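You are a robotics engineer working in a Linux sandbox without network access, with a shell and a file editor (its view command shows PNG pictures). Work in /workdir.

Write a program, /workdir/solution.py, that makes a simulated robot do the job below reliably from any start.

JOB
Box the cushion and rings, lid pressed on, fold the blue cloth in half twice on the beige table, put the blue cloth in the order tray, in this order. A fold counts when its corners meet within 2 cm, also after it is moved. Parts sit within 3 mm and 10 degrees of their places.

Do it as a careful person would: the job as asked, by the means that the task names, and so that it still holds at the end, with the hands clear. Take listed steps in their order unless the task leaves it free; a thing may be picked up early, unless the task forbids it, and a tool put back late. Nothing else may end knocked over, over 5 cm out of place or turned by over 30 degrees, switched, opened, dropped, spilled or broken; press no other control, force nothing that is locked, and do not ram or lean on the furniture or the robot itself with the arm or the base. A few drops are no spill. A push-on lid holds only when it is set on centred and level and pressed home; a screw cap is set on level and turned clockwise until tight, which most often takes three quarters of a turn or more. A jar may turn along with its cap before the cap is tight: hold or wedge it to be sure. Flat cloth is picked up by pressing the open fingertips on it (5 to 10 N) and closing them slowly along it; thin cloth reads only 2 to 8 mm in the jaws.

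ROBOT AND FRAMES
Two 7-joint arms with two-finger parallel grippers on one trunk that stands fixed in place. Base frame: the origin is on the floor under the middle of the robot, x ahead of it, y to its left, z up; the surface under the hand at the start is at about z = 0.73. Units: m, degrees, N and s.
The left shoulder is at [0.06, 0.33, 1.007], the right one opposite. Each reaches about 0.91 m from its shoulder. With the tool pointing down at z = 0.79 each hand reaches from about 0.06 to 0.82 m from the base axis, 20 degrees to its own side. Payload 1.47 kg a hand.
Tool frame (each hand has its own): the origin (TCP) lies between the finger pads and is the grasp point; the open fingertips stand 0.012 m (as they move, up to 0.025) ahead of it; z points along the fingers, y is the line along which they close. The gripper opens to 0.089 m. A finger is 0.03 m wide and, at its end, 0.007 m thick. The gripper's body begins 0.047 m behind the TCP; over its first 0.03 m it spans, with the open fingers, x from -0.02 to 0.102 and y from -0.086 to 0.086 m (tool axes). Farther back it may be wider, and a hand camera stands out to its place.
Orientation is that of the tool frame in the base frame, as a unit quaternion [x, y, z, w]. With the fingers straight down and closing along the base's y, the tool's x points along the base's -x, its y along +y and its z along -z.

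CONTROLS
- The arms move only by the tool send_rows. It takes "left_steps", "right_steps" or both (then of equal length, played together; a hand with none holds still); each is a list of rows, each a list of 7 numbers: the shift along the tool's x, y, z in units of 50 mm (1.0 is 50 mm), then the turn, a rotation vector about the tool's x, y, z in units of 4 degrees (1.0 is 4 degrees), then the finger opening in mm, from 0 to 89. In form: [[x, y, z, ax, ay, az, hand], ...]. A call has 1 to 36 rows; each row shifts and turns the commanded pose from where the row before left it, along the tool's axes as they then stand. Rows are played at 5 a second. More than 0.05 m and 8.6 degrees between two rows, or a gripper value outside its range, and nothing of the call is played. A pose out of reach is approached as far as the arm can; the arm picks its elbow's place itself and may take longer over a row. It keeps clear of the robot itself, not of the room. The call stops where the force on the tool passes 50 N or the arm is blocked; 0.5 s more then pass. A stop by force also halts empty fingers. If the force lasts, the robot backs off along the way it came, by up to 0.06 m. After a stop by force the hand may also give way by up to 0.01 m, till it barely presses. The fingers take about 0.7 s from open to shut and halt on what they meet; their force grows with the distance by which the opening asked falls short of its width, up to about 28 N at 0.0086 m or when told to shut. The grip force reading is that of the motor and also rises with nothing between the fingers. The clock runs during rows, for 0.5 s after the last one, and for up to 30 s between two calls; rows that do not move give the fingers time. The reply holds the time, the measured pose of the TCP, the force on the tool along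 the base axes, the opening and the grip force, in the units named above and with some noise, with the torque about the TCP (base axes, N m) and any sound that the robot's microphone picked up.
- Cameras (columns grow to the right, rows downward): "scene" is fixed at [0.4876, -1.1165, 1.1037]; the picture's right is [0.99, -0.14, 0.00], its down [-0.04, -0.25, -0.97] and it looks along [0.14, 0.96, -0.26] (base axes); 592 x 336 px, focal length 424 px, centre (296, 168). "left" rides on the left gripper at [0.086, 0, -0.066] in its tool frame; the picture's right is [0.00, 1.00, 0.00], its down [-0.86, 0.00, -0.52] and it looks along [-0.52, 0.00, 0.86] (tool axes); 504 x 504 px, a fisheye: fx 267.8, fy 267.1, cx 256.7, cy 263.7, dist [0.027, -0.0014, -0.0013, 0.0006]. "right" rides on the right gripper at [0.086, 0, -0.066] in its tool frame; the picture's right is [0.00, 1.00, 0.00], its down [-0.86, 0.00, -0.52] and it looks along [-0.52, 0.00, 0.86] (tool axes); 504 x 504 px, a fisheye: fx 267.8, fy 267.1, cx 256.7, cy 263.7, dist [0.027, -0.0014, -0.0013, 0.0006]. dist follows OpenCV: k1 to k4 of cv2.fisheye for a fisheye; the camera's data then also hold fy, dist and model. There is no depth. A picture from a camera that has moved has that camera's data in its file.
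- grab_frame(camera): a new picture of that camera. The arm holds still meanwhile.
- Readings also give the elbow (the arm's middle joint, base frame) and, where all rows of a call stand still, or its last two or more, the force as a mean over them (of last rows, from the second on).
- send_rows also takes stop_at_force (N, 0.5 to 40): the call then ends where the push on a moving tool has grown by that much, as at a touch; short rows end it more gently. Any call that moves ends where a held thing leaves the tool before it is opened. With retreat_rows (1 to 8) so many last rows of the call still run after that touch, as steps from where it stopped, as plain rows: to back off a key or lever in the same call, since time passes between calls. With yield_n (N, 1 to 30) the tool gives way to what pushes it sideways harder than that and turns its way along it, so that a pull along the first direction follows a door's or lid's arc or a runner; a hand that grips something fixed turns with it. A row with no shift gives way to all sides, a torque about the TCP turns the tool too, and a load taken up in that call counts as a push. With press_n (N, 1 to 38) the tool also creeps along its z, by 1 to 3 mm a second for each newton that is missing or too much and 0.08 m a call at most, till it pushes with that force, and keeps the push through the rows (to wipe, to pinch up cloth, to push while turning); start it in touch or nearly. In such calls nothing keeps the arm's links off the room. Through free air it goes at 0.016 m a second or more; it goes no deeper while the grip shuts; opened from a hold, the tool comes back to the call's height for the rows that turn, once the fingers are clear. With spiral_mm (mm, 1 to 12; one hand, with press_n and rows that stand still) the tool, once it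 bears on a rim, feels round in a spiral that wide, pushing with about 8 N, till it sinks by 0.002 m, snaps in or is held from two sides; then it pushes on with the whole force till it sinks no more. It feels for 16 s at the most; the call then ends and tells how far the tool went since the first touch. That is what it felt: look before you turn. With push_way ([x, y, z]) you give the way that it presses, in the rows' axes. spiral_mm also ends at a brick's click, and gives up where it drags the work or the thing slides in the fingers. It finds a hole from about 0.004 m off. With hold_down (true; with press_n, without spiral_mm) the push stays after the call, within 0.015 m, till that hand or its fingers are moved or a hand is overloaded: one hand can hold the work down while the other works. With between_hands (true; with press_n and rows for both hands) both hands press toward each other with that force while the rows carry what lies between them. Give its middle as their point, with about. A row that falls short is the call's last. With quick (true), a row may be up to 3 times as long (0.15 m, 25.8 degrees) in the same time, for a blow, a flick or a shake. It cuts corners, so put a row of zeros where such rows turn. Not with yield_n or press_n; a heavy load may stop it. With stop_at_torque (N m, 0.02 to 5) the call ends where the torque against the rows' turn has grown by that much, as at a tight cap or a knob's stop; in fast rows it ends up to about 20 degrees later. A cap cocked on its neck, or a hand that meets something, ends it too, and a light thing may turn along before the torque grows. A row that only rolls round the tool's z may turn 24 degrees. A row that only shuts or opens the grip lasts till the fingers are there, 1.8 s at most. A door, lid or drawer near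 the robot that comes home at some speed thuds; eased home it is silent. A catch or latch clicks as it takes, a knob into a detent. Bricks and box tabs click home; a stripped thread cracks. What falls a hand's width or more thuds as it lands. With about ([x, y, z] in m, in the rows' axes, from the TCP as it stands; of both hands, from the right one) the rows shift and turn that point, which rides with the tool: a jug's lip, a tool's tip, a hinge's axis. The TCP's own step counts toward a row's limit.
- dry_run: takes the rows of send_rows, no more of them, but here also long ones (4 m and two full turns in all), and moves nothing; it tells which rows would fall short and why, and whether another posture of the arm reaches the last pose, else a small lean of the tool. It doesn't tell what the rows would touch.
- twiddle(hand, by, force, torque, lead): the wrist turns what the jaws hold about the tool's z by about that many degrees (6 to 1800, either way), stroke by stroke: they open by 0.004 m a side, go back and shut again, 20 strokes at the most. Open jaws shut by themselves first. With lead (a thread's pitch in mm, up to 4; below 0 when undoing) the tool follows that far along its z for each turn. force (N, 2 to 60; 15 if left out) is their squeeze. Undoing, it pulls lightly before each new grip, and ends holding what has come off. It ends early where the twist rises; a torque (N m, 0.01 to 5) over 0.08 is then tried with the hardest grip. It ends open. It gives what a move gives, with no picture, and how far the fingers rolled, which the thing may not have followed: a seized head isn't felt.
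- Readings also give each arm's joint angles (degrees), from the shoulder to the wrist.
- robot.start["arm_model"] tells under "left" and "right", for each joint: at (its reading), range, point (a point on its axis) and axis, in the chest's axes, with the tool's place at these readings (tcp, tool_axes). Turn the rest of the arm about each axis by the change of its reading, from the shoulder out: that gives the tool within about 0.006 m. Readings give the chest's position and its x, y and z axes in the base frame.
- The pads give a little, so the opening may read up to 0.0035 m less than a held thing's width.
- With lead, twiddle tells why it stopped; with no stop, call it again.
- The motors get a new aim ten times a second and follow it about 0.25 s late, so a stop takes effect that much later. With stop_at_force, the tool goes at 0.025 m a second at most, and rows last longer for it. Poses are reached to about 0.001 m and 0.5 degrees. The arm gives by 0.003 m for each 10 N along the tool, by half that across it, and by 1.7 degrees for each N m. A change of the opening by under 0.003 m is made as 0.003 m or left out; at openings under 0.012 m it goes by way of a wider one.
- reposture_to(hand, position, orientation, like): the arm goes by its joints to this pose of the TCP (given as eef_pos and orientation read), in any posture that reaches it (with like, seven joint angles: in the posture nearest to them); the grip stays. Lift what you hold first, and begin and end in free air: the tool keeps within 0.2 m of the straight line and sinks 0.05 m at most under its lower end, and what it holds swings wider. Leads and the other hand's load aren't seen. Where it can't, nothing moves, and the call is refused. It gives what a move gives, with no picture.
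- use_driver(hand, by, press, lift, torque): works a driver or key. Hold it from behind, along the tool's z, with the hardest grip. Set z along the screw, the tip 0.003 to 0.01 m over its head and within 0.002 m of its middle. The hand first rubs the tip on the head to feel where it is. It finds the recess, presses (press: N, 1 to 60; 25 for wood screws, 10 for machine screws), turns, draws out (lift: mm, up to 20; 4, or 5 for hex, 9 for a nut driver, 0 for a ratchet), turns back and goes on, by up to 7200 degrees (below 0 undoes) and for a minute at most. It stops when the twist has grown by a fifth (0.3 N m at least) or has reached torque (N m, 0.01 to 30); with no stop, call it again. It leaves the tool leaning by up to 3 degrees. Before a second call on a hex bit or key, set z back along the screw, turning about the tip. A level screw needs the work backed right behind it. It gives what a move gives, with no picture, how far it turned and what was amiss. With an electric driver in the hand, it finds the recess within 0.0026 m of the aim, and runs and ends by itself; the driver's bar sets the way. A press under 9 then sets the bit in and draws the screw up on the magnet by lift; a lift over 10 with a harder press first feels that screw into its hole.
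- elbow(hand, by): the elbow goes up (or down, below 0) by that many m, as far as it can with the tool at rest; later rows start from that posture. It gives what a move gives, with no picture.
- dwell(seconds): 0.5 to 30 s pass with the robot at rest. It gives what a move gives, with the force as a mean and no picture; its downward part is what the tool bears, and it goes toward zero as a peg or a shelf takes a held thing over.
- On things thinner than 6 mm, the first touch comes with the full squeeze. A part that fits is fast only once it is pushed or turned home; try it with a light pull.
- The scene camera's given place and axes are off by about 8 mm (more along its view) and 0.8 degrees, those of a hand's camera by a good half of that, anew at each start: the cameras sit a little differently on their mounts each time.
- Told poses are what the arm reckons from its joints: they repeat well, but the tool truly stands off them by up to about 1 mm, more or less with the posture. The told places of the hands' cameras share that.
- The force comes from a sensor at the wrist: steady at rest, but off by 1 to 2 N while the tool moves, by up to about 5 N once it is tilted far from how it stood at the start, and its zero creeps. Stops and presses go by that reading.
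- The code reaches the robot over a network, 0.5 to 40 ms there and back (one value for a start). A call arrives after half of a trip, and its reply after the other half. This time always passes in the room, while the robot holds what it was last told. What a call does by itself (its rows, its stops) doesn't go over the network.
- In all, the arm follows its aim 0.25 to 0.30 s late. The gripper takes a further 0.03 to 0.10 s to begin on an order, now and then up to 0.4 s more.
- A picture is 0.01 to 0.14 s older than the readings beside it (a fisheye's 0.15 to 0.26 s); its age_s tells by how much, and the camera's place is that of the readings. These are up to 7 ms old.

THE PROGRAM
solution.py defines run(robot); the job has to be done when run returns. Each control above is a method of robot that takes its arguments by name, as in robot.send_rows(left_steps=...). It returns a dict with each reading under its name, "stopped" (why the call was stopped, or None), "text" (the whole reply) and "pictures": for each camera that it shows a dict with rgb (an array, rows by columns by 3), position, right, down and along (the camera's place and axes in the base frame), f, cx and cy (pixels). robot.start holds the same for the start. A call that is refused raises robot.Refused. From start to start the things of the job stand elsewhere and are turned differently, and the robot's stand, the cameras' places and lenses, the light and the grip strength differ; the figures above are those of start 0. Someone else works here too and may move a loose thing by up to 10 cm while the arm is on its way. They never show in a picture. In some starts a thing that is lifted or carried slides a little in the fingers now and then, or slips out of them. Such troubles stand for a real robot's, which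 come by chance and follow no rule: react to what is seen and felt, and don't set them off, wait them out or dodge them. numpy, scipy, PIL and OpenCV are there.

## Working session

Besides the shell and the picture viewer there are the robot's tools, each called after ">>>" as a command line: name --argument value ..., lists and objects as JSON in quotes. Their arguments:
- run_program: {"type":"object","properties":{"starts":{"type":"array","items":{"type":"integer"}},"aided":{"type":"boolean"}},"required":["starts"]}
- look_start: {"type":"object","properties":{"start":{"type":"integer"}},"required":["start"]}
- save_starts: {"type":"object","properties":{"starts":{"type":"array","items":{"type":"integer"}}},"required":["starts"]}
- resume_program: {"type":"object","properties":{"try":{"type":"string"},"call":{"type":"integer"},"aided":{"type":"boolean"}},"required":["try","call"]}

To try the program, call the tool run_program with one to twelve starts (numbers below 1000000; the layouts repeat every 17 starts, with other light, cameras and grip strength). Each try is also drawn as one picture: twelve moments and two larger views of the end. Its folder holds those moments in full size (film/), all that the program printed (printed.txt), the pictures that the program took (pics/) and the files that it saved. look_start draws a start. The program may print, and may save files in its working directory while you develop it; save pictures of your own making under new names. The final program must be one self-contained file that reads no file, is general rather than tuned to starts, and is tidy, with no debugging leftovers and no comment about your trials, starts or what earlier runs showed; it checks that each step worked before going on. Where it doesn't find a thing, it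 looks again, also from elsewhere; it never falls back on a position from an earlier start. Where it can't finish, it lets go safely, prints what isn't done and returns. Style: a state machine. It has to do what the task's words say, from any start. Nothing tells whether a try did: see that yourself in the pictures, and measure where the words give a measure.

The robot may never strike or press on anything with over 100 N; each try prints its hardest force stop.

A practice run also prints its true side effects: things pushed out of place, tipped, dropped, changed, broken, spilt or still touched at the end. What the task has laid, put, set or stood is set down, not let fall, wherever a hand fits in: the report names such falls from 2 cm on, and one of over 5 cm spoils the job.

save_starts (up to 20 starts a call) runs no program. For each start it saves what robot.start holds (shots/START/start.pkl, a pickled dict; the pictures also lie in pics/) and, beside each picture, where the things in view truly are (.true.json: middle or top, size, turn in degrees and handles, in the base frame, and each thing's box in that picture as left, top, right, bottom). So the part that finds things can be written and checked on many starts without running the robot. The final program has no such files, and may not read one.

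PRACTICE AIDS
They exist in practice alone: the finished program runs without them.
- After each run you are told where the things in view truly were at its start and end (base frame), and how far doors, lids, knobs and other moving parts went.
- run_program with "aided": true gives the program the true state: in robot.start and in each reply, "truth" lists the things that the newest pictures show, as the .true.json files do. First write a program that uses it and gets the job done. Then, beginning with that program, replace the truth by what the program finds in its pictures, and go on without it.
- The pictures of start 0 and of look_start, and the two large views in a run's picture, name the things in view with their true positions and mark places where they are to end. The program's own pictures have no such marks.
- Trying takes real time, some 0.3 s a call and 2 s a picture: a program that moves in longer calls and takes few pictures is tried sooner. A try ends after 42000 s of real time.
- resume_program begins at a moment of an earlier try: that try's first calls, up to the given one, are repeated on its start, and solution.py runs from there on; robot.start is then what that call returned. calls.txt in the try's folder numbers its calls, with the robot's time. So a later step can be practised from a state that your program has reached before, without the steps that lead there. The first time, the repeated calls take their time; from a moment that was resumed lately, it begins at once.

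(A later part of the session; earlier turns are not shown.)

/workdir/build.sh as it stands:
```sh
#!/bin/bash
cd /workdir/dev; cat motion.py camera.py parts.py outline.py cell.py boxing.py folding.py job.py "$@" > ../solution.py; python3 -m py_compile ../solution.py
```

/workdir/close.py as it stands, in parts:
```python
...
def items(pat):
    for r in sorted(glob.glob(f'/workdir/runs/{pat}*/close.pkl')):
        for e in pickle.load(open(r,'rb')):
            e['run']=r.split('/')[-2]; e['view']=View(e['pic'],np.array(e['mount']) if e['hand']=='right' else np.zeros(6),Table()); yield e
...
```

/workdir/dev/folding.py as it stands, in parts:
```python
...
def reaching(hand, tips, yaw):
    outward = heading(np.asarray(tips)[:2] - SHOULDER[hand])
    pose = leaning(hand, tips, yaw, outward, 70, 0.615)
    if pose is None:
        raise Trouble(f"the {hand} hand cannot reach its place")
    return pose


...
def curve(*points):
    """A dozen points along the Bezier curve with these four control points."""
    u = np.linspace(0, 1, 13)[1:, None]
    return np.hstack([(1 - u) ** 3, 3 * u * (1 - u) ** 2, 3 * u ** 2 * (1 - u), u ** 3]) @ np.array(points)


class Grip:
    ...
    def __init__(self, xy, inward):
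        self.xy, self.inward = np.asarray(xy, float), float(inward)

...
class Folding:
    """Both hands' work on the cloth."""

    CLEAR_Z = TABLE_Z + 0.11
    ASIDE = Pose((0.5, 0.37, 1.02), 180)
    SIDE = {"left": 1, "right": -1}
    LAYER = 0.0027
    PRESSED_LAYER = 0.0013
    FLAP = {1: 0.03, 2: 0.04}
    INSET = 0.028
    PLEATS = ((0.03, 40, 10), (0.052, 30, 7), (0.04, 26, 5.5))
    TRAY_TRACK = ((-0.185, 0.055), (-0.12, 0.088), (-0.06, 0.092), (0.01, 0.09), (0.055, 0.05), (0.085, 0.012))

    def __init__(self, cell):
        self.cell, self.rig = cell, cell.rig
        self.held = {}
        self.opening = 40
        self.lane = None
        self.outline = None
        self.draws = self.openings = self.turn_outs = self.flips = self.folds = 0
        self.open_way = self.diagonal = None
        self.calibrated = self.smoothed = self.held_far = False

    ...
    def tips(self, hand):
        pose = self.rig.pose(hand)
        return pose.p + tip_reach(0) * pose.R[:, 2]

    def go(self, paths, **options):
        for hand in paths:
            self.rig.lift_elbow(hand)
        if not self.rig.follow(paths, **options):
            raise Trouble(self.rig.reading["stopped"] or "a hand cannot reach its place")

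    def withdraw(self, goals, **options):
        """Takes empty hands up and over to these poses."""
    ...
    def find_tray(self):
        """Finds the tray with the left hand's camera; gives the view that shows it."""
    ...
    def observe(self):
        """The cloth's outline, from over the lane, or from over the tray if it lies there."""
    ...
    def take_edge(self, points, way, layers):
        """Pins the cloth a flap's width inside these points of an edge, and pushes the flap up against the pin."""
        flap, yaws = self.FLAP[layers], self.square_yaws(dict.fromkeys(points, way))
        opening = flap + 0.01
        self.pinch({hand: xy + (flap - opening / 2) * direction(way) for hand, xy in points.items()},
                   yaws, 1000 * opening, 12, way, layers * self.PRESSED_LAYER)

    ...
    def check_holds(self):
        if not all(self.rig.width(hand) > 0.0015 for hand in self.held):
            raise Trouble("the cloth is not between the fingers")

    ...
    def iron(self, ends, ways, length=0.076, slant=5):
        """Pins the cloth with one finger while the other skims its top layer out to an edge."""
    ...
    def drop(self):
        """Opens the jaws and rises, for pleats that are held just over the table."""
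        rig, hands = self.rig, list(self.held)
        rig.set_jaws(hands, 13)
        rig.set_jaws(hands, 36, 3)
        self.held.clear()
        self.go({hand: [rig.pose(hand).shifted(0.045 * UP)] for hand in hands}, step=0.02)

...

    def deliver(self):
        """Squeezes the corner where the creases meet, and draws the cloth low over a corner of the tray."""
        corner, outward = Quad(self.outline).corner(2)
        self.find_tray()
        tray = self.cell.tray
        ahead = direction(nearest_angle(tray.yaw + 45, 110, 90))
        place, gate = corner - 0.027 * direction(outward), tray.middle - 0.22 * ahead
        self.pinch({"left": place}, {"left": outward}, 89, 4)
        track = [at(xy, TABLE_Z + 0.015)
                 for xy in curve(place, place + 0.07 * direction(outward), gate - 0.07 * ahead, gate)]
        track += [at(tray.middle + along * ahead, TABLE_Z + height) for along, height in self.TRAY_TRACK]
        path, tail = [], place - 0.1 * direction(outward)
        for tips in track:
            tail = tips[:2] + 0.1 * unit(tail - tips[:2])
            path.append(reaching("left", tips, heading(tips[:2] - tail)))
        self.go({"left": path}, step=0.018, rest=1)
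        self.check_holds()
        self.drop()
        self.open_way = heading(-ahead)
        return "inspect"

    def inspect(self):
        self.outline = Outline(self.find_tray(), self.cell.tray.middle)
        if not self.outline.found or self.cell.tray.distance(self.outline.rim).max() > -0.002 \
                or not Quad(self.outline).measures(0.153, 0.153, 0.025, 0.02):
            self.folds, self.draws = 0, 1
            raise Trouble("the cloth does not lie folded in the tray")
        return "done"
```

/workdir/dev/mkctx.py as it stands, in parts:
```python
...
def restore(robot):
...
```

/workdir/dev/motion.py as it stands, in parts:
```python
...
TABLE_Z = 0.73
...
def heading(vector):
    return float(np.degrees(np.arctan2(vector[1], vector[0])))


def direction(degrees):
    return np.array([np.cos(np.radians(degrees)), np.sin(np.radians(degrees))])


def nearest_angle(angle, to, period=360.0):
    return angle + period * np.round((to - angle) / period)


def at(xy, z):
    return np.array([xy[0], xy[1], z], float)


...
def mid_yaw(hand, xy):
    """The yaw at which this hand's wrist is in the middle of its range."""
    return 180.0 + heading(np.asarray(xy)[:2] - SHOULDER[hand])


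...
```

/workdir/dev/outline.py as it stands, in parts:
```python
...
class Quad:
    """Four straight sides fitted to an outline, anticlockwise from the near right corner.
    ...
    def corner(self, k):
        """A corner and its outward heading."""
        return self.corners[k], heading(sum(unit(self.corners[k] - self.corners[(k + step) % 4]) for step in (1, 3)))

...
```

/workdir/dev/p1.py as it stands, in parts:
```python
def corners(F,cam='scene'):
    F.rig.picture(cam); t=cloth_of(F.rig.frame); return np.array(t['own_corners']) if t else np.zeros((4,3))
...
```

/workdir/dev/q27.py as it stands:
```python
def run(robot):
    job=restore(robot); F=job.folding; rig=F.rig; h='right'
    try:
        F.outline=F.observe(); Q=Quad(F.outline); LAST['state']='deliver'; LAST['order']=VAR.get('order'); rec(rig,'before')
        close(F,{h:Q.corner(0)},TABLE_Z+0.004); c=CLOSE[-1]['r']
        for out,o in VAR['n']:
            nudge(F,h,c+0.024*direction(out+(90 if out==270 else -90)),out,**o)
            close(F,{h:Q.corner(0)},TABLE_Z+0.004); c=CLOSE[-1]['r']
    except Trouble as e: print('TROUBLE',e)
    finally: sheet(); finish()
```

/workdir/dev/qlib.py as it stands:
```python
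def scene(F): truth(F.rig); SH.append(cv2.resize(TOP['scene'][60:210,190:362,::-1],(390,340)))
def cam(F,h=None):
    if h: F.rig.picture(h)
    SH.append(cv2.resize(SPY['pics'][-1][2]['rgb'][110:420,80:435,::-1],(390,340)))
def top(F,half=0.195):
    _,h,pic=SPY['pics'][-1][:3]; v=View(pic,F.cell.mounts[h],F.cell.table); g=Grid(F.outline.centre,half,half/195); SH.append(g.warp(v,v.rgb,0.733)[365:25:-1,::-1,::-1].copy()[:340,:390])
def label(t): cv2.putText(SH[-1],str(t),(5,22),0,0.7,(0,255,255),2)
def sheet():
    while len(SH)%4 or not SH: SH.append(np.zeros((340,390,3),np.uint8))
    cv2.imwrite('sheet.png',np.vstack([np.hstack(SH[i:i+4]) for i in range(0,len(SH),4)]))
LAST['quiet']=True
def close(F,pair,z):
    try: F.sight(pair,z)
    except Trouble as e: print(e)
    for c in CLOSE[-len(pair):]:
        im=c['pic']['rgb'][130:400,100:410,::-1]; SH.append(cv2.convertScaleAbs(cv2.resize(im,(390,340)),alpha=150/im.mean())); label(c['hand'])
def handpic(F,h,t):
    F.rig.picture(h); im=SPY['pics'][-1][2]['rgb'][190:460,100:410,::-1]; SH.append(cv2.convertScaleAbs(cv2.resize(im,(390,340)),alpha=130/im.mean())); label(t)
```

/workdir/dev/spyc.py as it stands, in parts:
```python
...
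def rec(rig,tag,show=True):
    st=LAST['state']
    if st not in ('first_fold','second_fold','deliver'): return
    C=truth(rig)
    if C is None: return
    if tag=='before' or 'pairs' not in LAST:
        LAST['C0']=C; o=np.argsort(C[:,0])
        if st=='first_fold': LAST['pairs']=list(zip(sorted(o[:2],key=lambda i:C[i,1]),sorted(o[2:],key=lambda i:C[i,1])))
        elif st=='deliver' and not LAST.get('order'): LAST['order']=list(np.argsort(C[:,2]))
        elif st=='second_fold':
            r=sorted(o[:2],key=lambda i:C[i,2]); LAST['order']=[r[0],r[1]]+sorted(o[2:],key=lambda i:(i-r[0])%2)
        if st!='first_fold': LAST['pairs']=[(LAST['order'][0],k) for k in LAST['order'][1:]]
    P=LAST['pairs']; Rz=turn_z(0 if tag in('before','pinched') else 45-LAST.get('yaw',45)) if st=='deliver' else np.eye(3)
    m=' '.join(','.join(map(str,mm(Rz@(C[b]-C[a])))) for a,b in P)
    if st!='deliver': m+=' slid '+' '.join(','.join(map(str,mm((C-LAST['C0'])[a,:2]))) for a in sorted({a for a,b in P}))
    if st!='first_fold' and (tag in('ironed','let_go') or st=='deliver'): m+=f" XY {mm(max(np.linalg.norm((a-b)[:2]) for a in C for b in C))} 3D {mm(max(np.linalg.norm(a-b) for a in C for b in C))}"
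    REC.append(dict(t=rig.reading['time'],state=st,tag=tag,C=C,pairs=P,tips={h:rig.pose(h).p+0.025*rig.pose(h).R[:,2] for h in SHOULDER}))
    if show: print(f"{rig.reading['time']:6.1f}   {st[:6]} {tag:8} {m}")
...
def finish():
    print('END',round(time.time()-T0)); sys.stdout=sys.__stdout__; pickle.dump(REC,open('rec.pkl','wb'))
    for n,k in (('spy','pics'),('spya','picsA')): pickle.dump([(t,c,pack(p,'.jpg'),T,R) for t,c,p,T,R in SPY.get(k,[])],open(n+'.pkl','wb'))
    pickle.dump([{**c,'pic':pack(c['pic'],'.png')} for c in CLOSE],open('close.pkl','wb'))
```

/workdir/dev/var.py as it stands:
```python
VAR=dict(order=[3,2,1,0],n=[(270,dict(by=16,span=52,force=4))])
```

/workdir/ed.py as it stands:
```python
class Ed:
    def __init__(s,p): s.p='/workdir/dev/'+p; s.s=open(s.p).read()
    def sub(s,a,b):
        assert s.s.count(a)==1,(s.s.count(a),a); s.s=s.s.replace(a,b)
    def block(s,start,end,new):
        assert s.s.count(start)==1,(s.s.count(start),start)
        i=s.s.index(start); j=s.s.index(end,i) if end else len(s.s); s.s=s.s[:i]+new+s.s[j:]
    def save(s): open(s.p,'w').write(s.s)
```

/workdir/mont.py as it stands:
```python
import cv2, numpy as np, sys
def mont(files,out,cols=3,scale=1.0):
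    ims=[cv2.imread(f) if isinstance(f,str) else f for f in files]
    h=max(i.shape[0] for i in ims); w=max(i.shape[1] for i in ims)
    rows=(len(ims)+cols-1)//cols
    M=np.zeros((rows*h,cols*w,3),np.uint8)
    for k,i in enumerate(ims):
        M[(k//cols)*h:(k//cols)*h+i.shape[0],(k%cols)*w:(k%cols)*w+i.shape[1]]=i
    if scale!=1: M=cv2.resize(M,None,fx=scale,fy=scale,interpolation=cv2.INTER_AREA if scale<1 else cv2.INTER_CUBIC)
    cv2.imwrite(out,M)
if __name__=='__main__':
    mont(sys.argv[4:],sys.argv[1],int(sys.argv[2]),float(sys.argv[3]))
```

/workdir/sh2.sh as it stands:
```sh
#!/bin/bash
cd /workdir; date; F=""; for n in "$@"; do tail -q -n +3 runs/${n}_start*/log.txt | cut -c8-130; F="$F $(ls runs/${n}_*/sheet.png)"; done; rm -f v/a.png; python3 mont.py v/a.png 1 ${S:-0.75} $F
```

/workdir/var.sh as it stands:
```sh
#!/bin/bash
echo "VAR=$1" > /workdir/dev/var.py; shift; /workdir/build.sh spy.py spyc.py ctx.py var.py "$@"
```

>>> resume_program --try "105_start92" --call 373 --aided true

```text
start 92: the program ran to its end; ended at 613 s after 21 calls; force stops 0; side effects: none; picture: runs/107_start92/film.png
truly, at the start (base frame, m): ring box middle [0.479, -0.032, 0.738], turned 5.0 degrees; ring cushion middle [0.529, -0.284, 0.747], turned -161.0 degrees; copper ring middle [0.385, -0.2, 0.75], turned -110.0 degrees; copper ring middle [0.526, -0.119, 0.741], turned -130.0 degrees; copper ring middle [0.311, -0.214, 0.75], turned 80.0 degrees; ring box lid middle [0.51, -0.215, 0.751], turned 177.0 degrees; blue cloth middle [0.482, 0.215, 0.746], its own corners [[0.531, 0.117, 0.731], [0.491, 0.215, 0.731], [0.406, 0.355, 0.731], [0.553, 0.213, 0.731]], 26% lying open; beige table top [0.646, 0.152, 0.73], turned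 90.0 degrees; order tray top [0.44, 0.492, 0.734], turned -105.0 degrees; grey work board middle [0.38, -0.213, 0.737], turned -84.0 degrees; order tray middle [0.44, 0.492, 0.744], turned -105.0 degrees
truly, at the end (base frame, m): ring box middle [0.692, -0.252, 0.738], turned -2.0 degrees; ring box lid middle [0.692, -0.252, 0.762], turned 178.0 degrees; blue cloth middle [0.403, 0.079, 0.735], its own corners [[0.341, 0.003, 0.748], [0.338, 0.001, 0.746], [0.348, -0.01, 0.74], [0.351, -0.013, 0.731]], 27% lying open; beige table top [0.646, 0.152, 0.73], turned 90.0 degrees; order tray top [0.44, 0.492, 0.734], turned -105.0 degrees; grey work board middle [0.38, -0.213, 0.737], turned -84.0 degrees; order tray middle [0.44, 0.492, 0.744], turned -105.0 degrees
```

```bash
cd /workdir && S=1 ./sh2.sh 107
```

```text
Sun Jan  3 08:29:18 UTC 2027
observe top1 cover 0.29 true [27, 6, 17, 7] quad [160, 164, 157, 169] flaw 15
  delive before   -1,4,6 -11,15,14 -8,19,17 XY 21 3D 27
touch w52.5 G1 z3.7 cant-5.6 Fy-0.0 Fz-3.6 arm-47
level w52.0 G1 z3.5 cant-5.4 Fy0.3 Fz-3.6 arm-22
closed w35.5 G0 z3.1 cant-7.7 Fy-0.3 Fz-3.9 arm10
  delive nudging  0,0,5 -13,8,18 -9,9,18 XY 15 3D 24
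  delive nudged   -3,3,9 -13,14,15 -10,16,17 XY 19 3D 25
```

View /workdir/v/a.png

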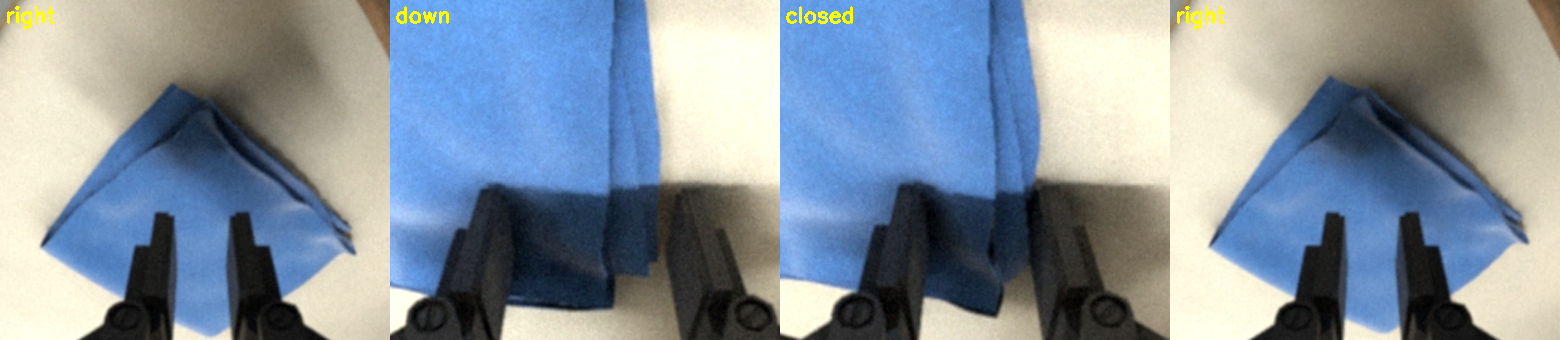

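```bash
cd /workdir && ./var.sh "dict(order=[3,2,1,0],n=[(270,dict(by=24,span=60,force=3,thick=0.009,level=False))])" qlib.py mlib.py q27.py
```

```text
(no output)
```

>>> resume_program --try "105_start92" --call 373 --aided true

```text
start 92: the program ran to its end; ended at 605 s after 20 calls; force stops 0; side effects: none; picture: runs/108_start92/film.png
truly, at the start (base frame, m): ring box middle [0.479, -0.032, 0.738], turned 5.0 degrees; ring cushion middle [0.529, -0.284, 0.747], turned -161.0 degrees; copper ring middle [0.385, -0.2, 0.75], turned -110.0 degrees; copper ring middle [0.526, -0.119, 0.741], turned -130.0 degrees; copper ring middle [0.311, -0.214, 0.75], turned 80.0 degrees; ring box lid middle [0.51, -0.215, 0.751], turned 177.0 degrees; blue cloth middle [0.482, 0.215, 0.746], its own corners [[0.531, 0.117, 0.731], [0.491, 0.215, 0.731], [0.406, 0.355, 0.731], [0.553, 0.213, 0.731]], 26% lying open; beige table top [0.646, 0.152, 0.73], turned 90.0 degrees; order tray top [0.44, 0.492, 0.734], turned -105.0 degrees; grey work board middle [0.38, -0.213, 0.737], turned -84.0 degrees; order tray middle [0.44, 0.492, 0.744], turned -105.0 degrees
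truly, at the end (base frame, m): ring box middle [0.692, -0.252, 0.738], turned -2.0 degrees; ring box lid middle [0.692, -0.252, 0.762], turned 178.0 degrees; blue cloth middle [0.405, 0.084, 0.735], its own corners [[0.339, 0.013, 0.748], [0.336, 0.009, 0.745], [0.346, -0.002, 0.737], [0.347, -0.006, 0.731]], 26% lying open; beige table top [0.646, 0.152, 0.73], turned 90.0 degrees; order tray top [0.44, 0.492, 0.734], turned -105.0 degrees; grey work board middle [0.38, -0.213, 0.737], turned -84.0 degrees; order tray middle [0.44, 0.492, 0.744], turned -105.0 degrees
```

```bash
cd /workdir && ./var.sh "dict(order=[3,2,1,0],n=[(270,dict(by=24,span=42,force=3,thick=0.007,level=False))])" qlib.py mlib.py q27.py
```

```text
(no output)
```

>>> resume_program --try "105_start92" --call 373 --aided true

```text
start 92: the program ran to its end; ended at 605 s after 20 calls; force stops 0; side effects: none; picture: runs/109_start92/film.png
truly, at the start (base frame, m): ring box middle [0.479, -0.032, 0.738], turned 5.0 degrees; ring cushion middle [0.529, -0.284, 0.747], turned -161.0 degrees; copper ring middle [0.385, -0.2, 0.75], turned -110.0 degrees; copper ring middle [0.526, -0.119, 0.741], turned -130.0 degrees; copper ring middle [0.311, -0.214, 0.75], turned 80.0 degrees; ring box lid middle [0.51, -0.215, 0.751], turned 177.0 degrees; blue cloth middle [0.482, 0.215, 0.746], its own corners [[0.531, 0.117, 0.731], [0.491, 0.215, 0.731], [0.406, 0.355, 0.731], [0.553, 0.213, 0.731]], 26% lying open; beige table top [0.646, 0.152, 0.73], turned 90.0 degrees; order tray top [0.44, 0.492, 0.734], turned -105.0 degrees; grey work board middle [0.38, -0.213, 0.737], turned -84.0 degrees; order tray middle [0.44, 0.492, 0.744], turned -105.0 degrees
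truly, at the end (base frame, m): ring box middle [0.692, -0.252, 0.738], turned -2.0 degrees; ring box lid middle [0.692, -0.252, 0.762], turned 178.0 degrees; blue cloth middle [0.404, 0.08, 0.735], its own corners [[0.341, -0.002, 0.748], [0.337, 0.006, 0.745], [0.347, -0.006, 0.737], [0.349, -0.007, 0.731]], 26% lying open; beige table top [0.646, 0.152, 0.73], turned 90.0 degrees; order tray top [0.44, 0.492, 0.734], turned -105.0 degrees; grey work board middle [0.38, -0.213, 0.737], turned -84.0 degrees; order tray middle [0.44, 0.492, 0.744], turned -105.0 degrees
```

```bash
cd /workdir && S=1 ./sh2.sh 108 109
```

```text
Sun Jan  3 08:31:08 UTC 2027
observe top1 cover 0.29 true [27, 6, 17, 7] quad [159, 163, 158, 171] flaw 15
  delive before   -1,4,6 -11,15,14 -8,19,17 XY 21 3D 27
touch w60.5 G1 z5.2 cant-7.7 Fy1.1 Fz-3.3 arm-15
closed w36.0 G0 z4.5 cant-12.1 Fy-0.1 Fz-3.3 arm6
  delive nudging  -1,4,6 -11,15,14 -8,19,17 XY 21 3D 27
  delive nudged   -1,4,6 -11,15,14 -8,19,17 XY 21 3D 27

observe top1 cover 0.29 true [27, 6, 17, 7] quad [159, 163, 158, 171] flaw 15
  delive before   -1,4,6 -11,15,14 -8,19,17 XY 21 3D 27
touch w42.0 G0 z4.2 cant-8.3 Fy0.7 Fz-3.0 arm-7
closed w17.3 G0 z3.5 cant-16.2 Fy-0.9 Fz-2.3 arm47
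  delive nudging  -2,0,6 -11,10,13 -9,1,14 XY 15 3D 20
  delive nudged   -2,1,6 -12,13,14 -8,5,17 XY 18 3D 23
```

View /workdir/v/a.png

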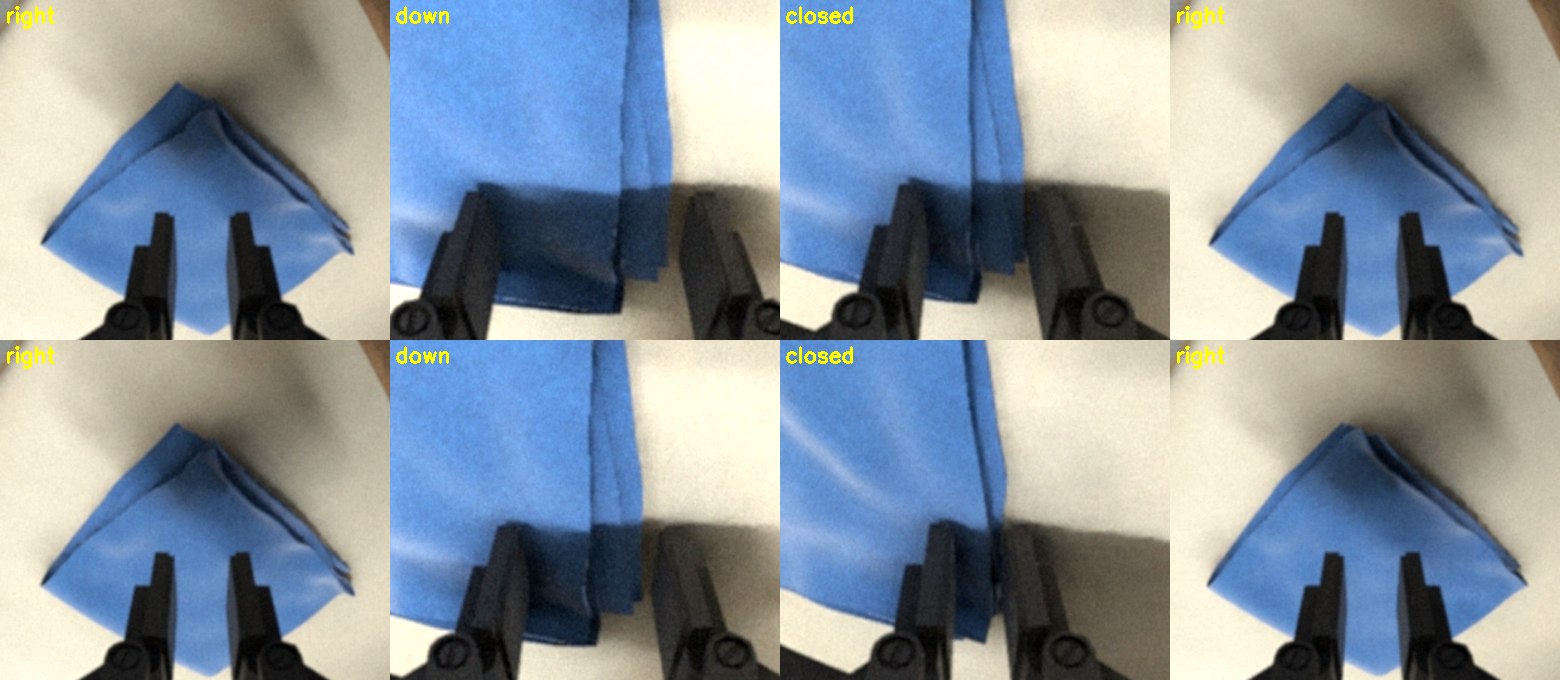

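```bash
cd /workdir; cat > dev/q28.py <<'E'
def run(robot):
    job=restore(robot); F=job.folding; rig=F.rig; h='left'
    for k,v in VAR.get('set',{}).items(): setattr(F,k,v)
    try:
        F.outline=F.observe(); LAST['order']=VAR.get('order'); top(F,0.13)
        F.deliver(); LAST['state']='deliver'; handpic(F,h,'dropped')
        try: F.inspect()
        except Trouble as e: print(e)
        top(F,0.13); Q=Quad(F.outline); xy,out=Q.corner(np.argmax(Q.corners@direction(F.open_way)))
        for off,z in ((-0.1,0.04),):
            F.withdraw({h:reaching(h,at(xy+off*direction(out),TABLE_Z+0.08),nearest_angle(out+180,mid_yaw(h,xy)))},jaw=20)
            F.go({h:[reaching(h,at(xy+off*direction(out),TABLE_Z+z),nearest_angle(out+180,mid_yaw(h,xy)))]},rest=2); cam(F,h)
    except Trouble as e: print('TROUBLE',e)
    finally: sheet(); finish()
E
./var.sh "dict(order=[3,2,1,0])" qlib.py mlib.py q28.py
```

```text
(no output)
```

>>> resume_program --try "105_start92" --call 373 --aided true

```text
start 92: the program ran to its end; ended at 624 s after 30 calls; force stops 0; side effects: care cloth is still touched; picture: runs/110_start92/film.png
truly, at the start (base frame, m): ring box middle [0.479, -0.032, 0.738], turned 5.0 degrees; ring cushion middle [0.529, -0.284, 0.747], turned -161.0 degrees; copper ring middle [0.385, -0.2, 0.75], turned -110.0 degrees; copper ring middle [0.526, -0.119, 0.741], turned -130.0 degrees; copper ring middle [0.311, -0.214, 0.75], turned 80.0 degrees; ring box lid middle [0.51, -0.215, 0.751], turned 177.0 degrees; blue cloth middle [0.482, 0.215, 0.746], its own corners [[0.531, 0.117, 0.731], [0.491, 0.215, 0.731], [0.406, 0.355, 0.731], [0.553, 0.213, 0.731]], 26% lying open; beige table top [0.646, 0.152, 0.73],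 turned 90.0 degrees; order tray top [0.44, 0.492, 0.734], turned -105.0 degrees; grey work board middle [0.38, -0.213, 0.737], turned -84.0 degrees; order tray middle [0.44, 0.492, 0.744], turned -105.0 degrees
truly, at the end (base frame, m): ring box middle [0.692, -0.252, 0.738], turned -2.0 degrees; ring box lid middle [0.692, -0.252, 0.762], turned 178.0 degrees; blue cloth middle [0.437, 0.497, 0.748], its own corners [[0.493, 0.42, 0.75], [0.491, 0.416, 0.747], [0.511, 0.42, 0.74], [0.518, 0.426, 0.735]], 20% lying open; beige table top [0.646, 0.152, 0.73], turned 90.0 degrees; order tray top [0.44, 0.492, 0.734], turned -105.0 degrees; order tray middle [0.44, 0.492, 0.744], turned -105.0 degrees; grey work board middle [0.38, -0.213, 0.737], turned -84.0 degrees
```

```bash
cd /workdir && S=1 ./sh2.sh 110
```

```text
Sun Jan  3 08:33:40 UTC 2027
observe top1 cover 0.29 true [27, 6, 17, 7] quad [159, 163, 158, 171] flaw 15
  delive before   -1,4,6 -11,15,14 -8,19,17 XY 21 3D 27
  delive pinched  -3,3,4 -9,17,16 -7,19,16 XY 20 3D 26
pinch l 4.7mm 28N
  delive dropped  -8,5,5 -19,22,12 -14,21,15 XY 29 3D 31
  delive final    -8,5,5 -19,22,12 -14,21,15 XY 29 3D 31
inspect top2 cover 0.22 true [30, 5, 22, 10] quad [189, 124, 135, 133] flaw 17 in tray -0.028
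th does not lie folded in the tray
```

View /workdir/v/a.png

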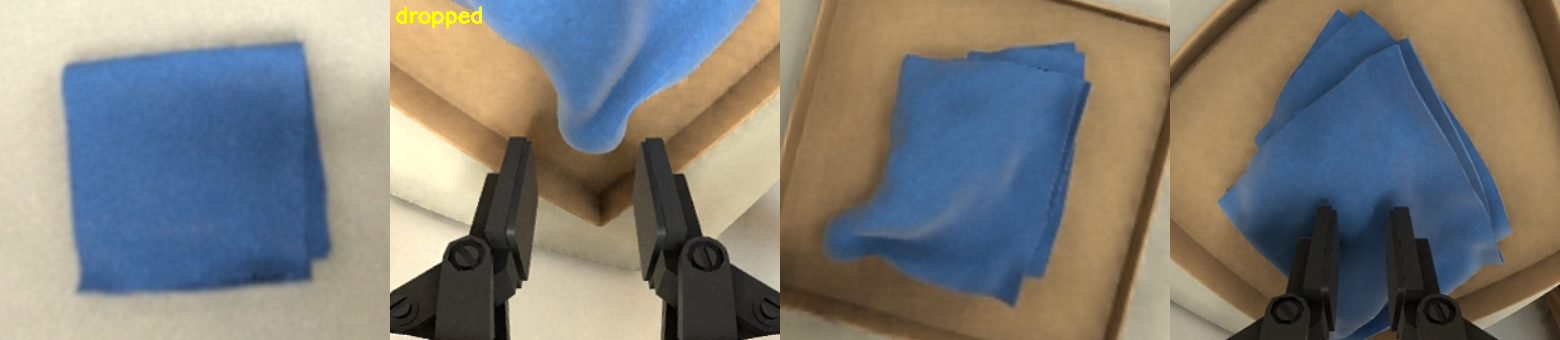

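```bash
cd /workdir && cp dev/folding.py dev/folding_v8.py && python3 - <<'E'
from ed import Ed
f=Ed('folding.py')
f.sub('FLAP = {1: 0.03, 2: 0.04}','FLAP = {1: 0.03, 2: 0.04, 4: 0.05}')
f.block('    TRAY_TRACK =','\n\n    def __init__(self, cell)','    TRAY_TRACK = ((-0.15, 0.05), (-0.02, 0.05), (0.035, 0.016))')
f.block('    def deliver(self):','    def inspect(self):',
'''    def deliver(self):
        """Takes all layers at the middle of the last crease, and draws the cloth low over the tray's rim."""
        quad, flap = Quad(self.outline), self.FLAP[4]
        edge, outward = quad.middles[1], heading(quad.corners[2] - quad.corners[1]) - 90
        self.find_tray()
        tray = self.cell.tray
        way = nearest_angle(tray.yaw, 90, 90)
        ahead, start = direction(way), edge - flap * direction(outward)
        gate = tray.middle - 0.19 * ahead
        self.withdraw({"left": reaching("left", at(start, self.CLEAR_Z), outward + 90)})
        self.take_edge({"left": edge}, outward + 180, 4)
        track = curve(start, start + 0.03 * direction(outward), gate - 0.07 * ahead, gate)
        path = [reaching("left", at(xy, TABLE_Z + 0.018), yaw + 90)
                for xy, yaw in zip(track, np.linspace(outward, way, len(track)))]
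        path += [reaching("left", at(tray.middle + along * ahead, TABLE_Z + height), way + 90)
                 for along, height in self.TRAY_TRACK]
        self.go({"left": path}, step=0.018, rest=1)
        self.check_holds()
        end = self.tips("left")[:2] + flap * ahead
        self.drop()
        self.open_way = way + 225
        self.iron({"left": end}, {"left": way})
        return "inspect"

''')
f.save()
s=Ed('spyc.py'); s.sub("45-LAST.get('yaw',45)","90-LAST.get('yaw',90)"); s.save()
q=Ed('q28.py'); q.sub("        F.deliver();","""        for n in ('check_holds','iron'):
            def w(n=n,f=getattr(F,n)):
                def g(*a,**k):
                    handpic(F,h,n); return f(*a,**k)
                setattr(F,n,g)
            w()
        F.deliver();"""); q.sub("(-0.1,0.04)","(-0.1,0.055)"); q.save()
E
./var.sh "dict(order=[3,2,1,0])" qlib.py mlib.py q28.py
```

```text
(no output)
```

>>> resume_program --try "105_start92" --call 373 --aided true

```text
start 92: the program ran to its end; ended at 636 s after 42 calls; force stops 0; side effects: none; picture: runs/111_start92/film.png
truly, at the start (base frame, m): ring box middle [0.479, -0.032, 0.738], turned 5.0 degrees; ring cushion middle [0.529, -0.284, 0.747], turned -161.0 degrees; copper ring middle [0.385, -0.2, 0.75], turned -110.0 degrees; copper ring middle [0.526, -0.119, 0.741], turned -130.0 degrees; copper ring middle [0.311, -0.214, 0.75], turned 80.0 degrees; ring box lid middle [0.51, -0.215, 0.751], turned 177.0 degrees; blue cloth middle [0.482, 0.215, 0.746], its own corners [[0.531, 0.117, 0.731], [0.491, 0.215, 0.731], [0.406, 0.355, 0.731], [0.553, 0.213, 0.731]], 26% lying open; beige table top [0.646, 0.152, 0.73], turned 90.0 degrees; order tray top [0.44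, 0.492, 0.734], turned -105.0 degrees; grey work board middle [0.38, -0.213, 0.737], turned -84.0 degrees; order tray middle [0.44, 0.492, 0.744], turned -105.0 degrees
truly, at the end (base frame, m): ring box middle [0.692, -0.252, 0.738], turned -2.0 degrees; ring box lid middle [0.692, -0.252, 0.762], turned 178.0 degrees; blue cloth middle [0.442, 0.492, 0.739], its own corners [[0.495, 0.413, 0.751], [0.487, 0.405, 0.753], [0.497, 0.401, 0.741], [0.495, 0.395, 0.735]], 26% lying open; beige table top [0.646, 0.152, 0.73], turned 90.0 degrees; order tray top [0.44, 0.492, 0.734], turned -105.0 degrees; order tray middle [0.44, 0.492, 0.744], turned -105.0 degrees; grey work board middle [0.38, -0.213, 0.737], turned -84.0 degrees
```

```bash
cd /workdir && S=0.9 ./sh2.sh 111
```

```text
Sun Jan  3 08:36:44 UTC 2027
observe top1 cover 0.29 true [27, 6, 17, 7] quad [160, 164, 157, 169] flaw 15
  delive before   -1,4,6 -11,15,14 -8,19,17 XY 21 3D 27
  delive pinched  -1,4,6 -10,16,14 -5,18,17 XY 19 3D 25
pinch l 9.2mm 27N
  delive dropped  7,0,6 8,10,18 15,5,17 XY 16 3D 23
  delive ironed   6,0,6 8,10,18 17,5,16 XY 18 3D 24
  delive final    6,0,6 8,10,18 17,5,16 XY 18 3D 24
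inspect top2 cover 0.29 true [24, 11, 16, 9] quad [164, 159, 165, 157] flaw 7 in tray -0.034
```

View /workdir/v/a.png

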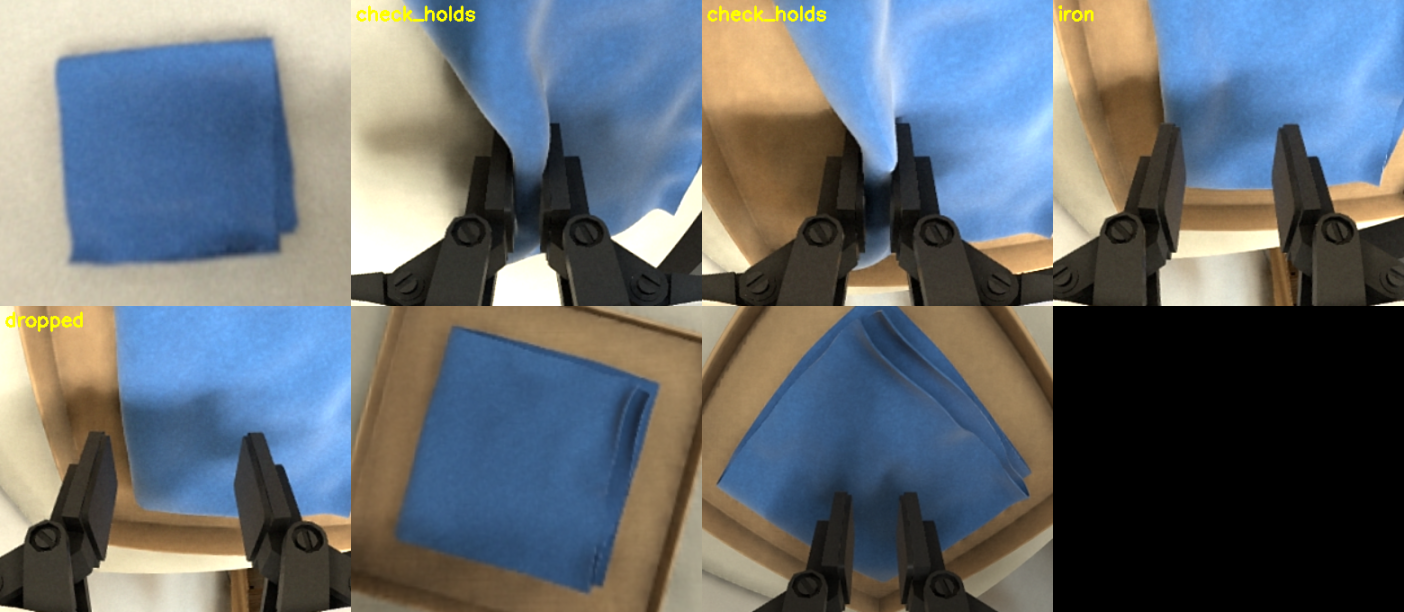

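```bash
cd /workdir && wc -l dev/*.py | tail -80 && cat build.sh var.sh
```

```text
   559 dev/folding_v4.py
   615 dev/folding_v5.py
   619 dev/folding_v6.py
   644 dev/folding_v7.py
   646 dev/folding_v8.py
    48 dev/full.py
    64 dev/job.py
    20 dev/m1.py
    20 dev/m2.py
    25 dev/m3.py
    26 dev/m4.py
    27 dev/m5.py
    30 dev/m6.py
    19 dev/mkctx.py
    31 dev/mlib.py
   236 dev/motion.py
    19 dev/n1.py
   160 dev/outline.py
    34 dev/p1.py
     8 dev/p2.py
    27 dev/p3.py
    15 dev/p4.py
    24 dev/p5.py
    28 dev/p6.py
    31 dev/p7.py
   310 dev/parts.py
    37 dev/q1.py
    13 dev/q10.py
    17 dev/q11.py
    11 dev/q12.py
    29 dev/q13.py
    13 dev/q14.py
    23 dev/q15.py
    27 dev/q16.py
    17 dev/q17.py
    18 dev/q18.py
    11 dev/q19.py
    54 dev/q2.py
    11 dev/q20.py
    16 dev/q21.py
    26 dev/q22.py
    23 dev/q23.py
    26 dev/q24.py
    18 dev/q25.py
    19 dev/q26.py
    10 dev/q27.py
    20 dev/q28.py
    54 dev/q3.py
    41 dev/q4.py
    38 dev/q5.py
    17 dev/q6.py
    21 dev/q7.py
    14 dev/q8.py
    23 dev/q9.py
    18 dev/qlib.py
    14 dev/r1.py
    38 dev/spy.py
   129 dev/spyc.py
    15 dev/t_all.py
    12 dev/t_bias.py
    10 dev/t_board.py
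     7 dev/t_c13.py
    12 dev/t_c2.py
    16 dev/t_cal.py
    16 dev/t_cal2.py
    23 dev/t_col.py
    41 dev/t_fit.py
    24 dev/t_flat.py
    13 dev/t_hull.py
     8 dev/t_j.py
    24 dev/t_lay.py
    20 dev/t_out.py
    13 dev/t_pin.py
    10 dev/t_quad.py
    11 dev/t_r13.py
    13 dev/t_spot.py
     7 dev/t_tray.py
    17 dev/t_turn.py
     1 dev/var.py
  9043 total
#!/bin/bash
cd /workdir/dev; cat motion.py camera.py parts.py outline.py cell.py boxing.py folding.py job.py "$@" > ../solution.py; python3 -m py_compile ../solution.py
#!/bin/bash
echo "VAR=$1" > /workdir/dev/var.py; shift; /workdir/build.sh spy.py spyc.py ctx.py var.py "$@"
```

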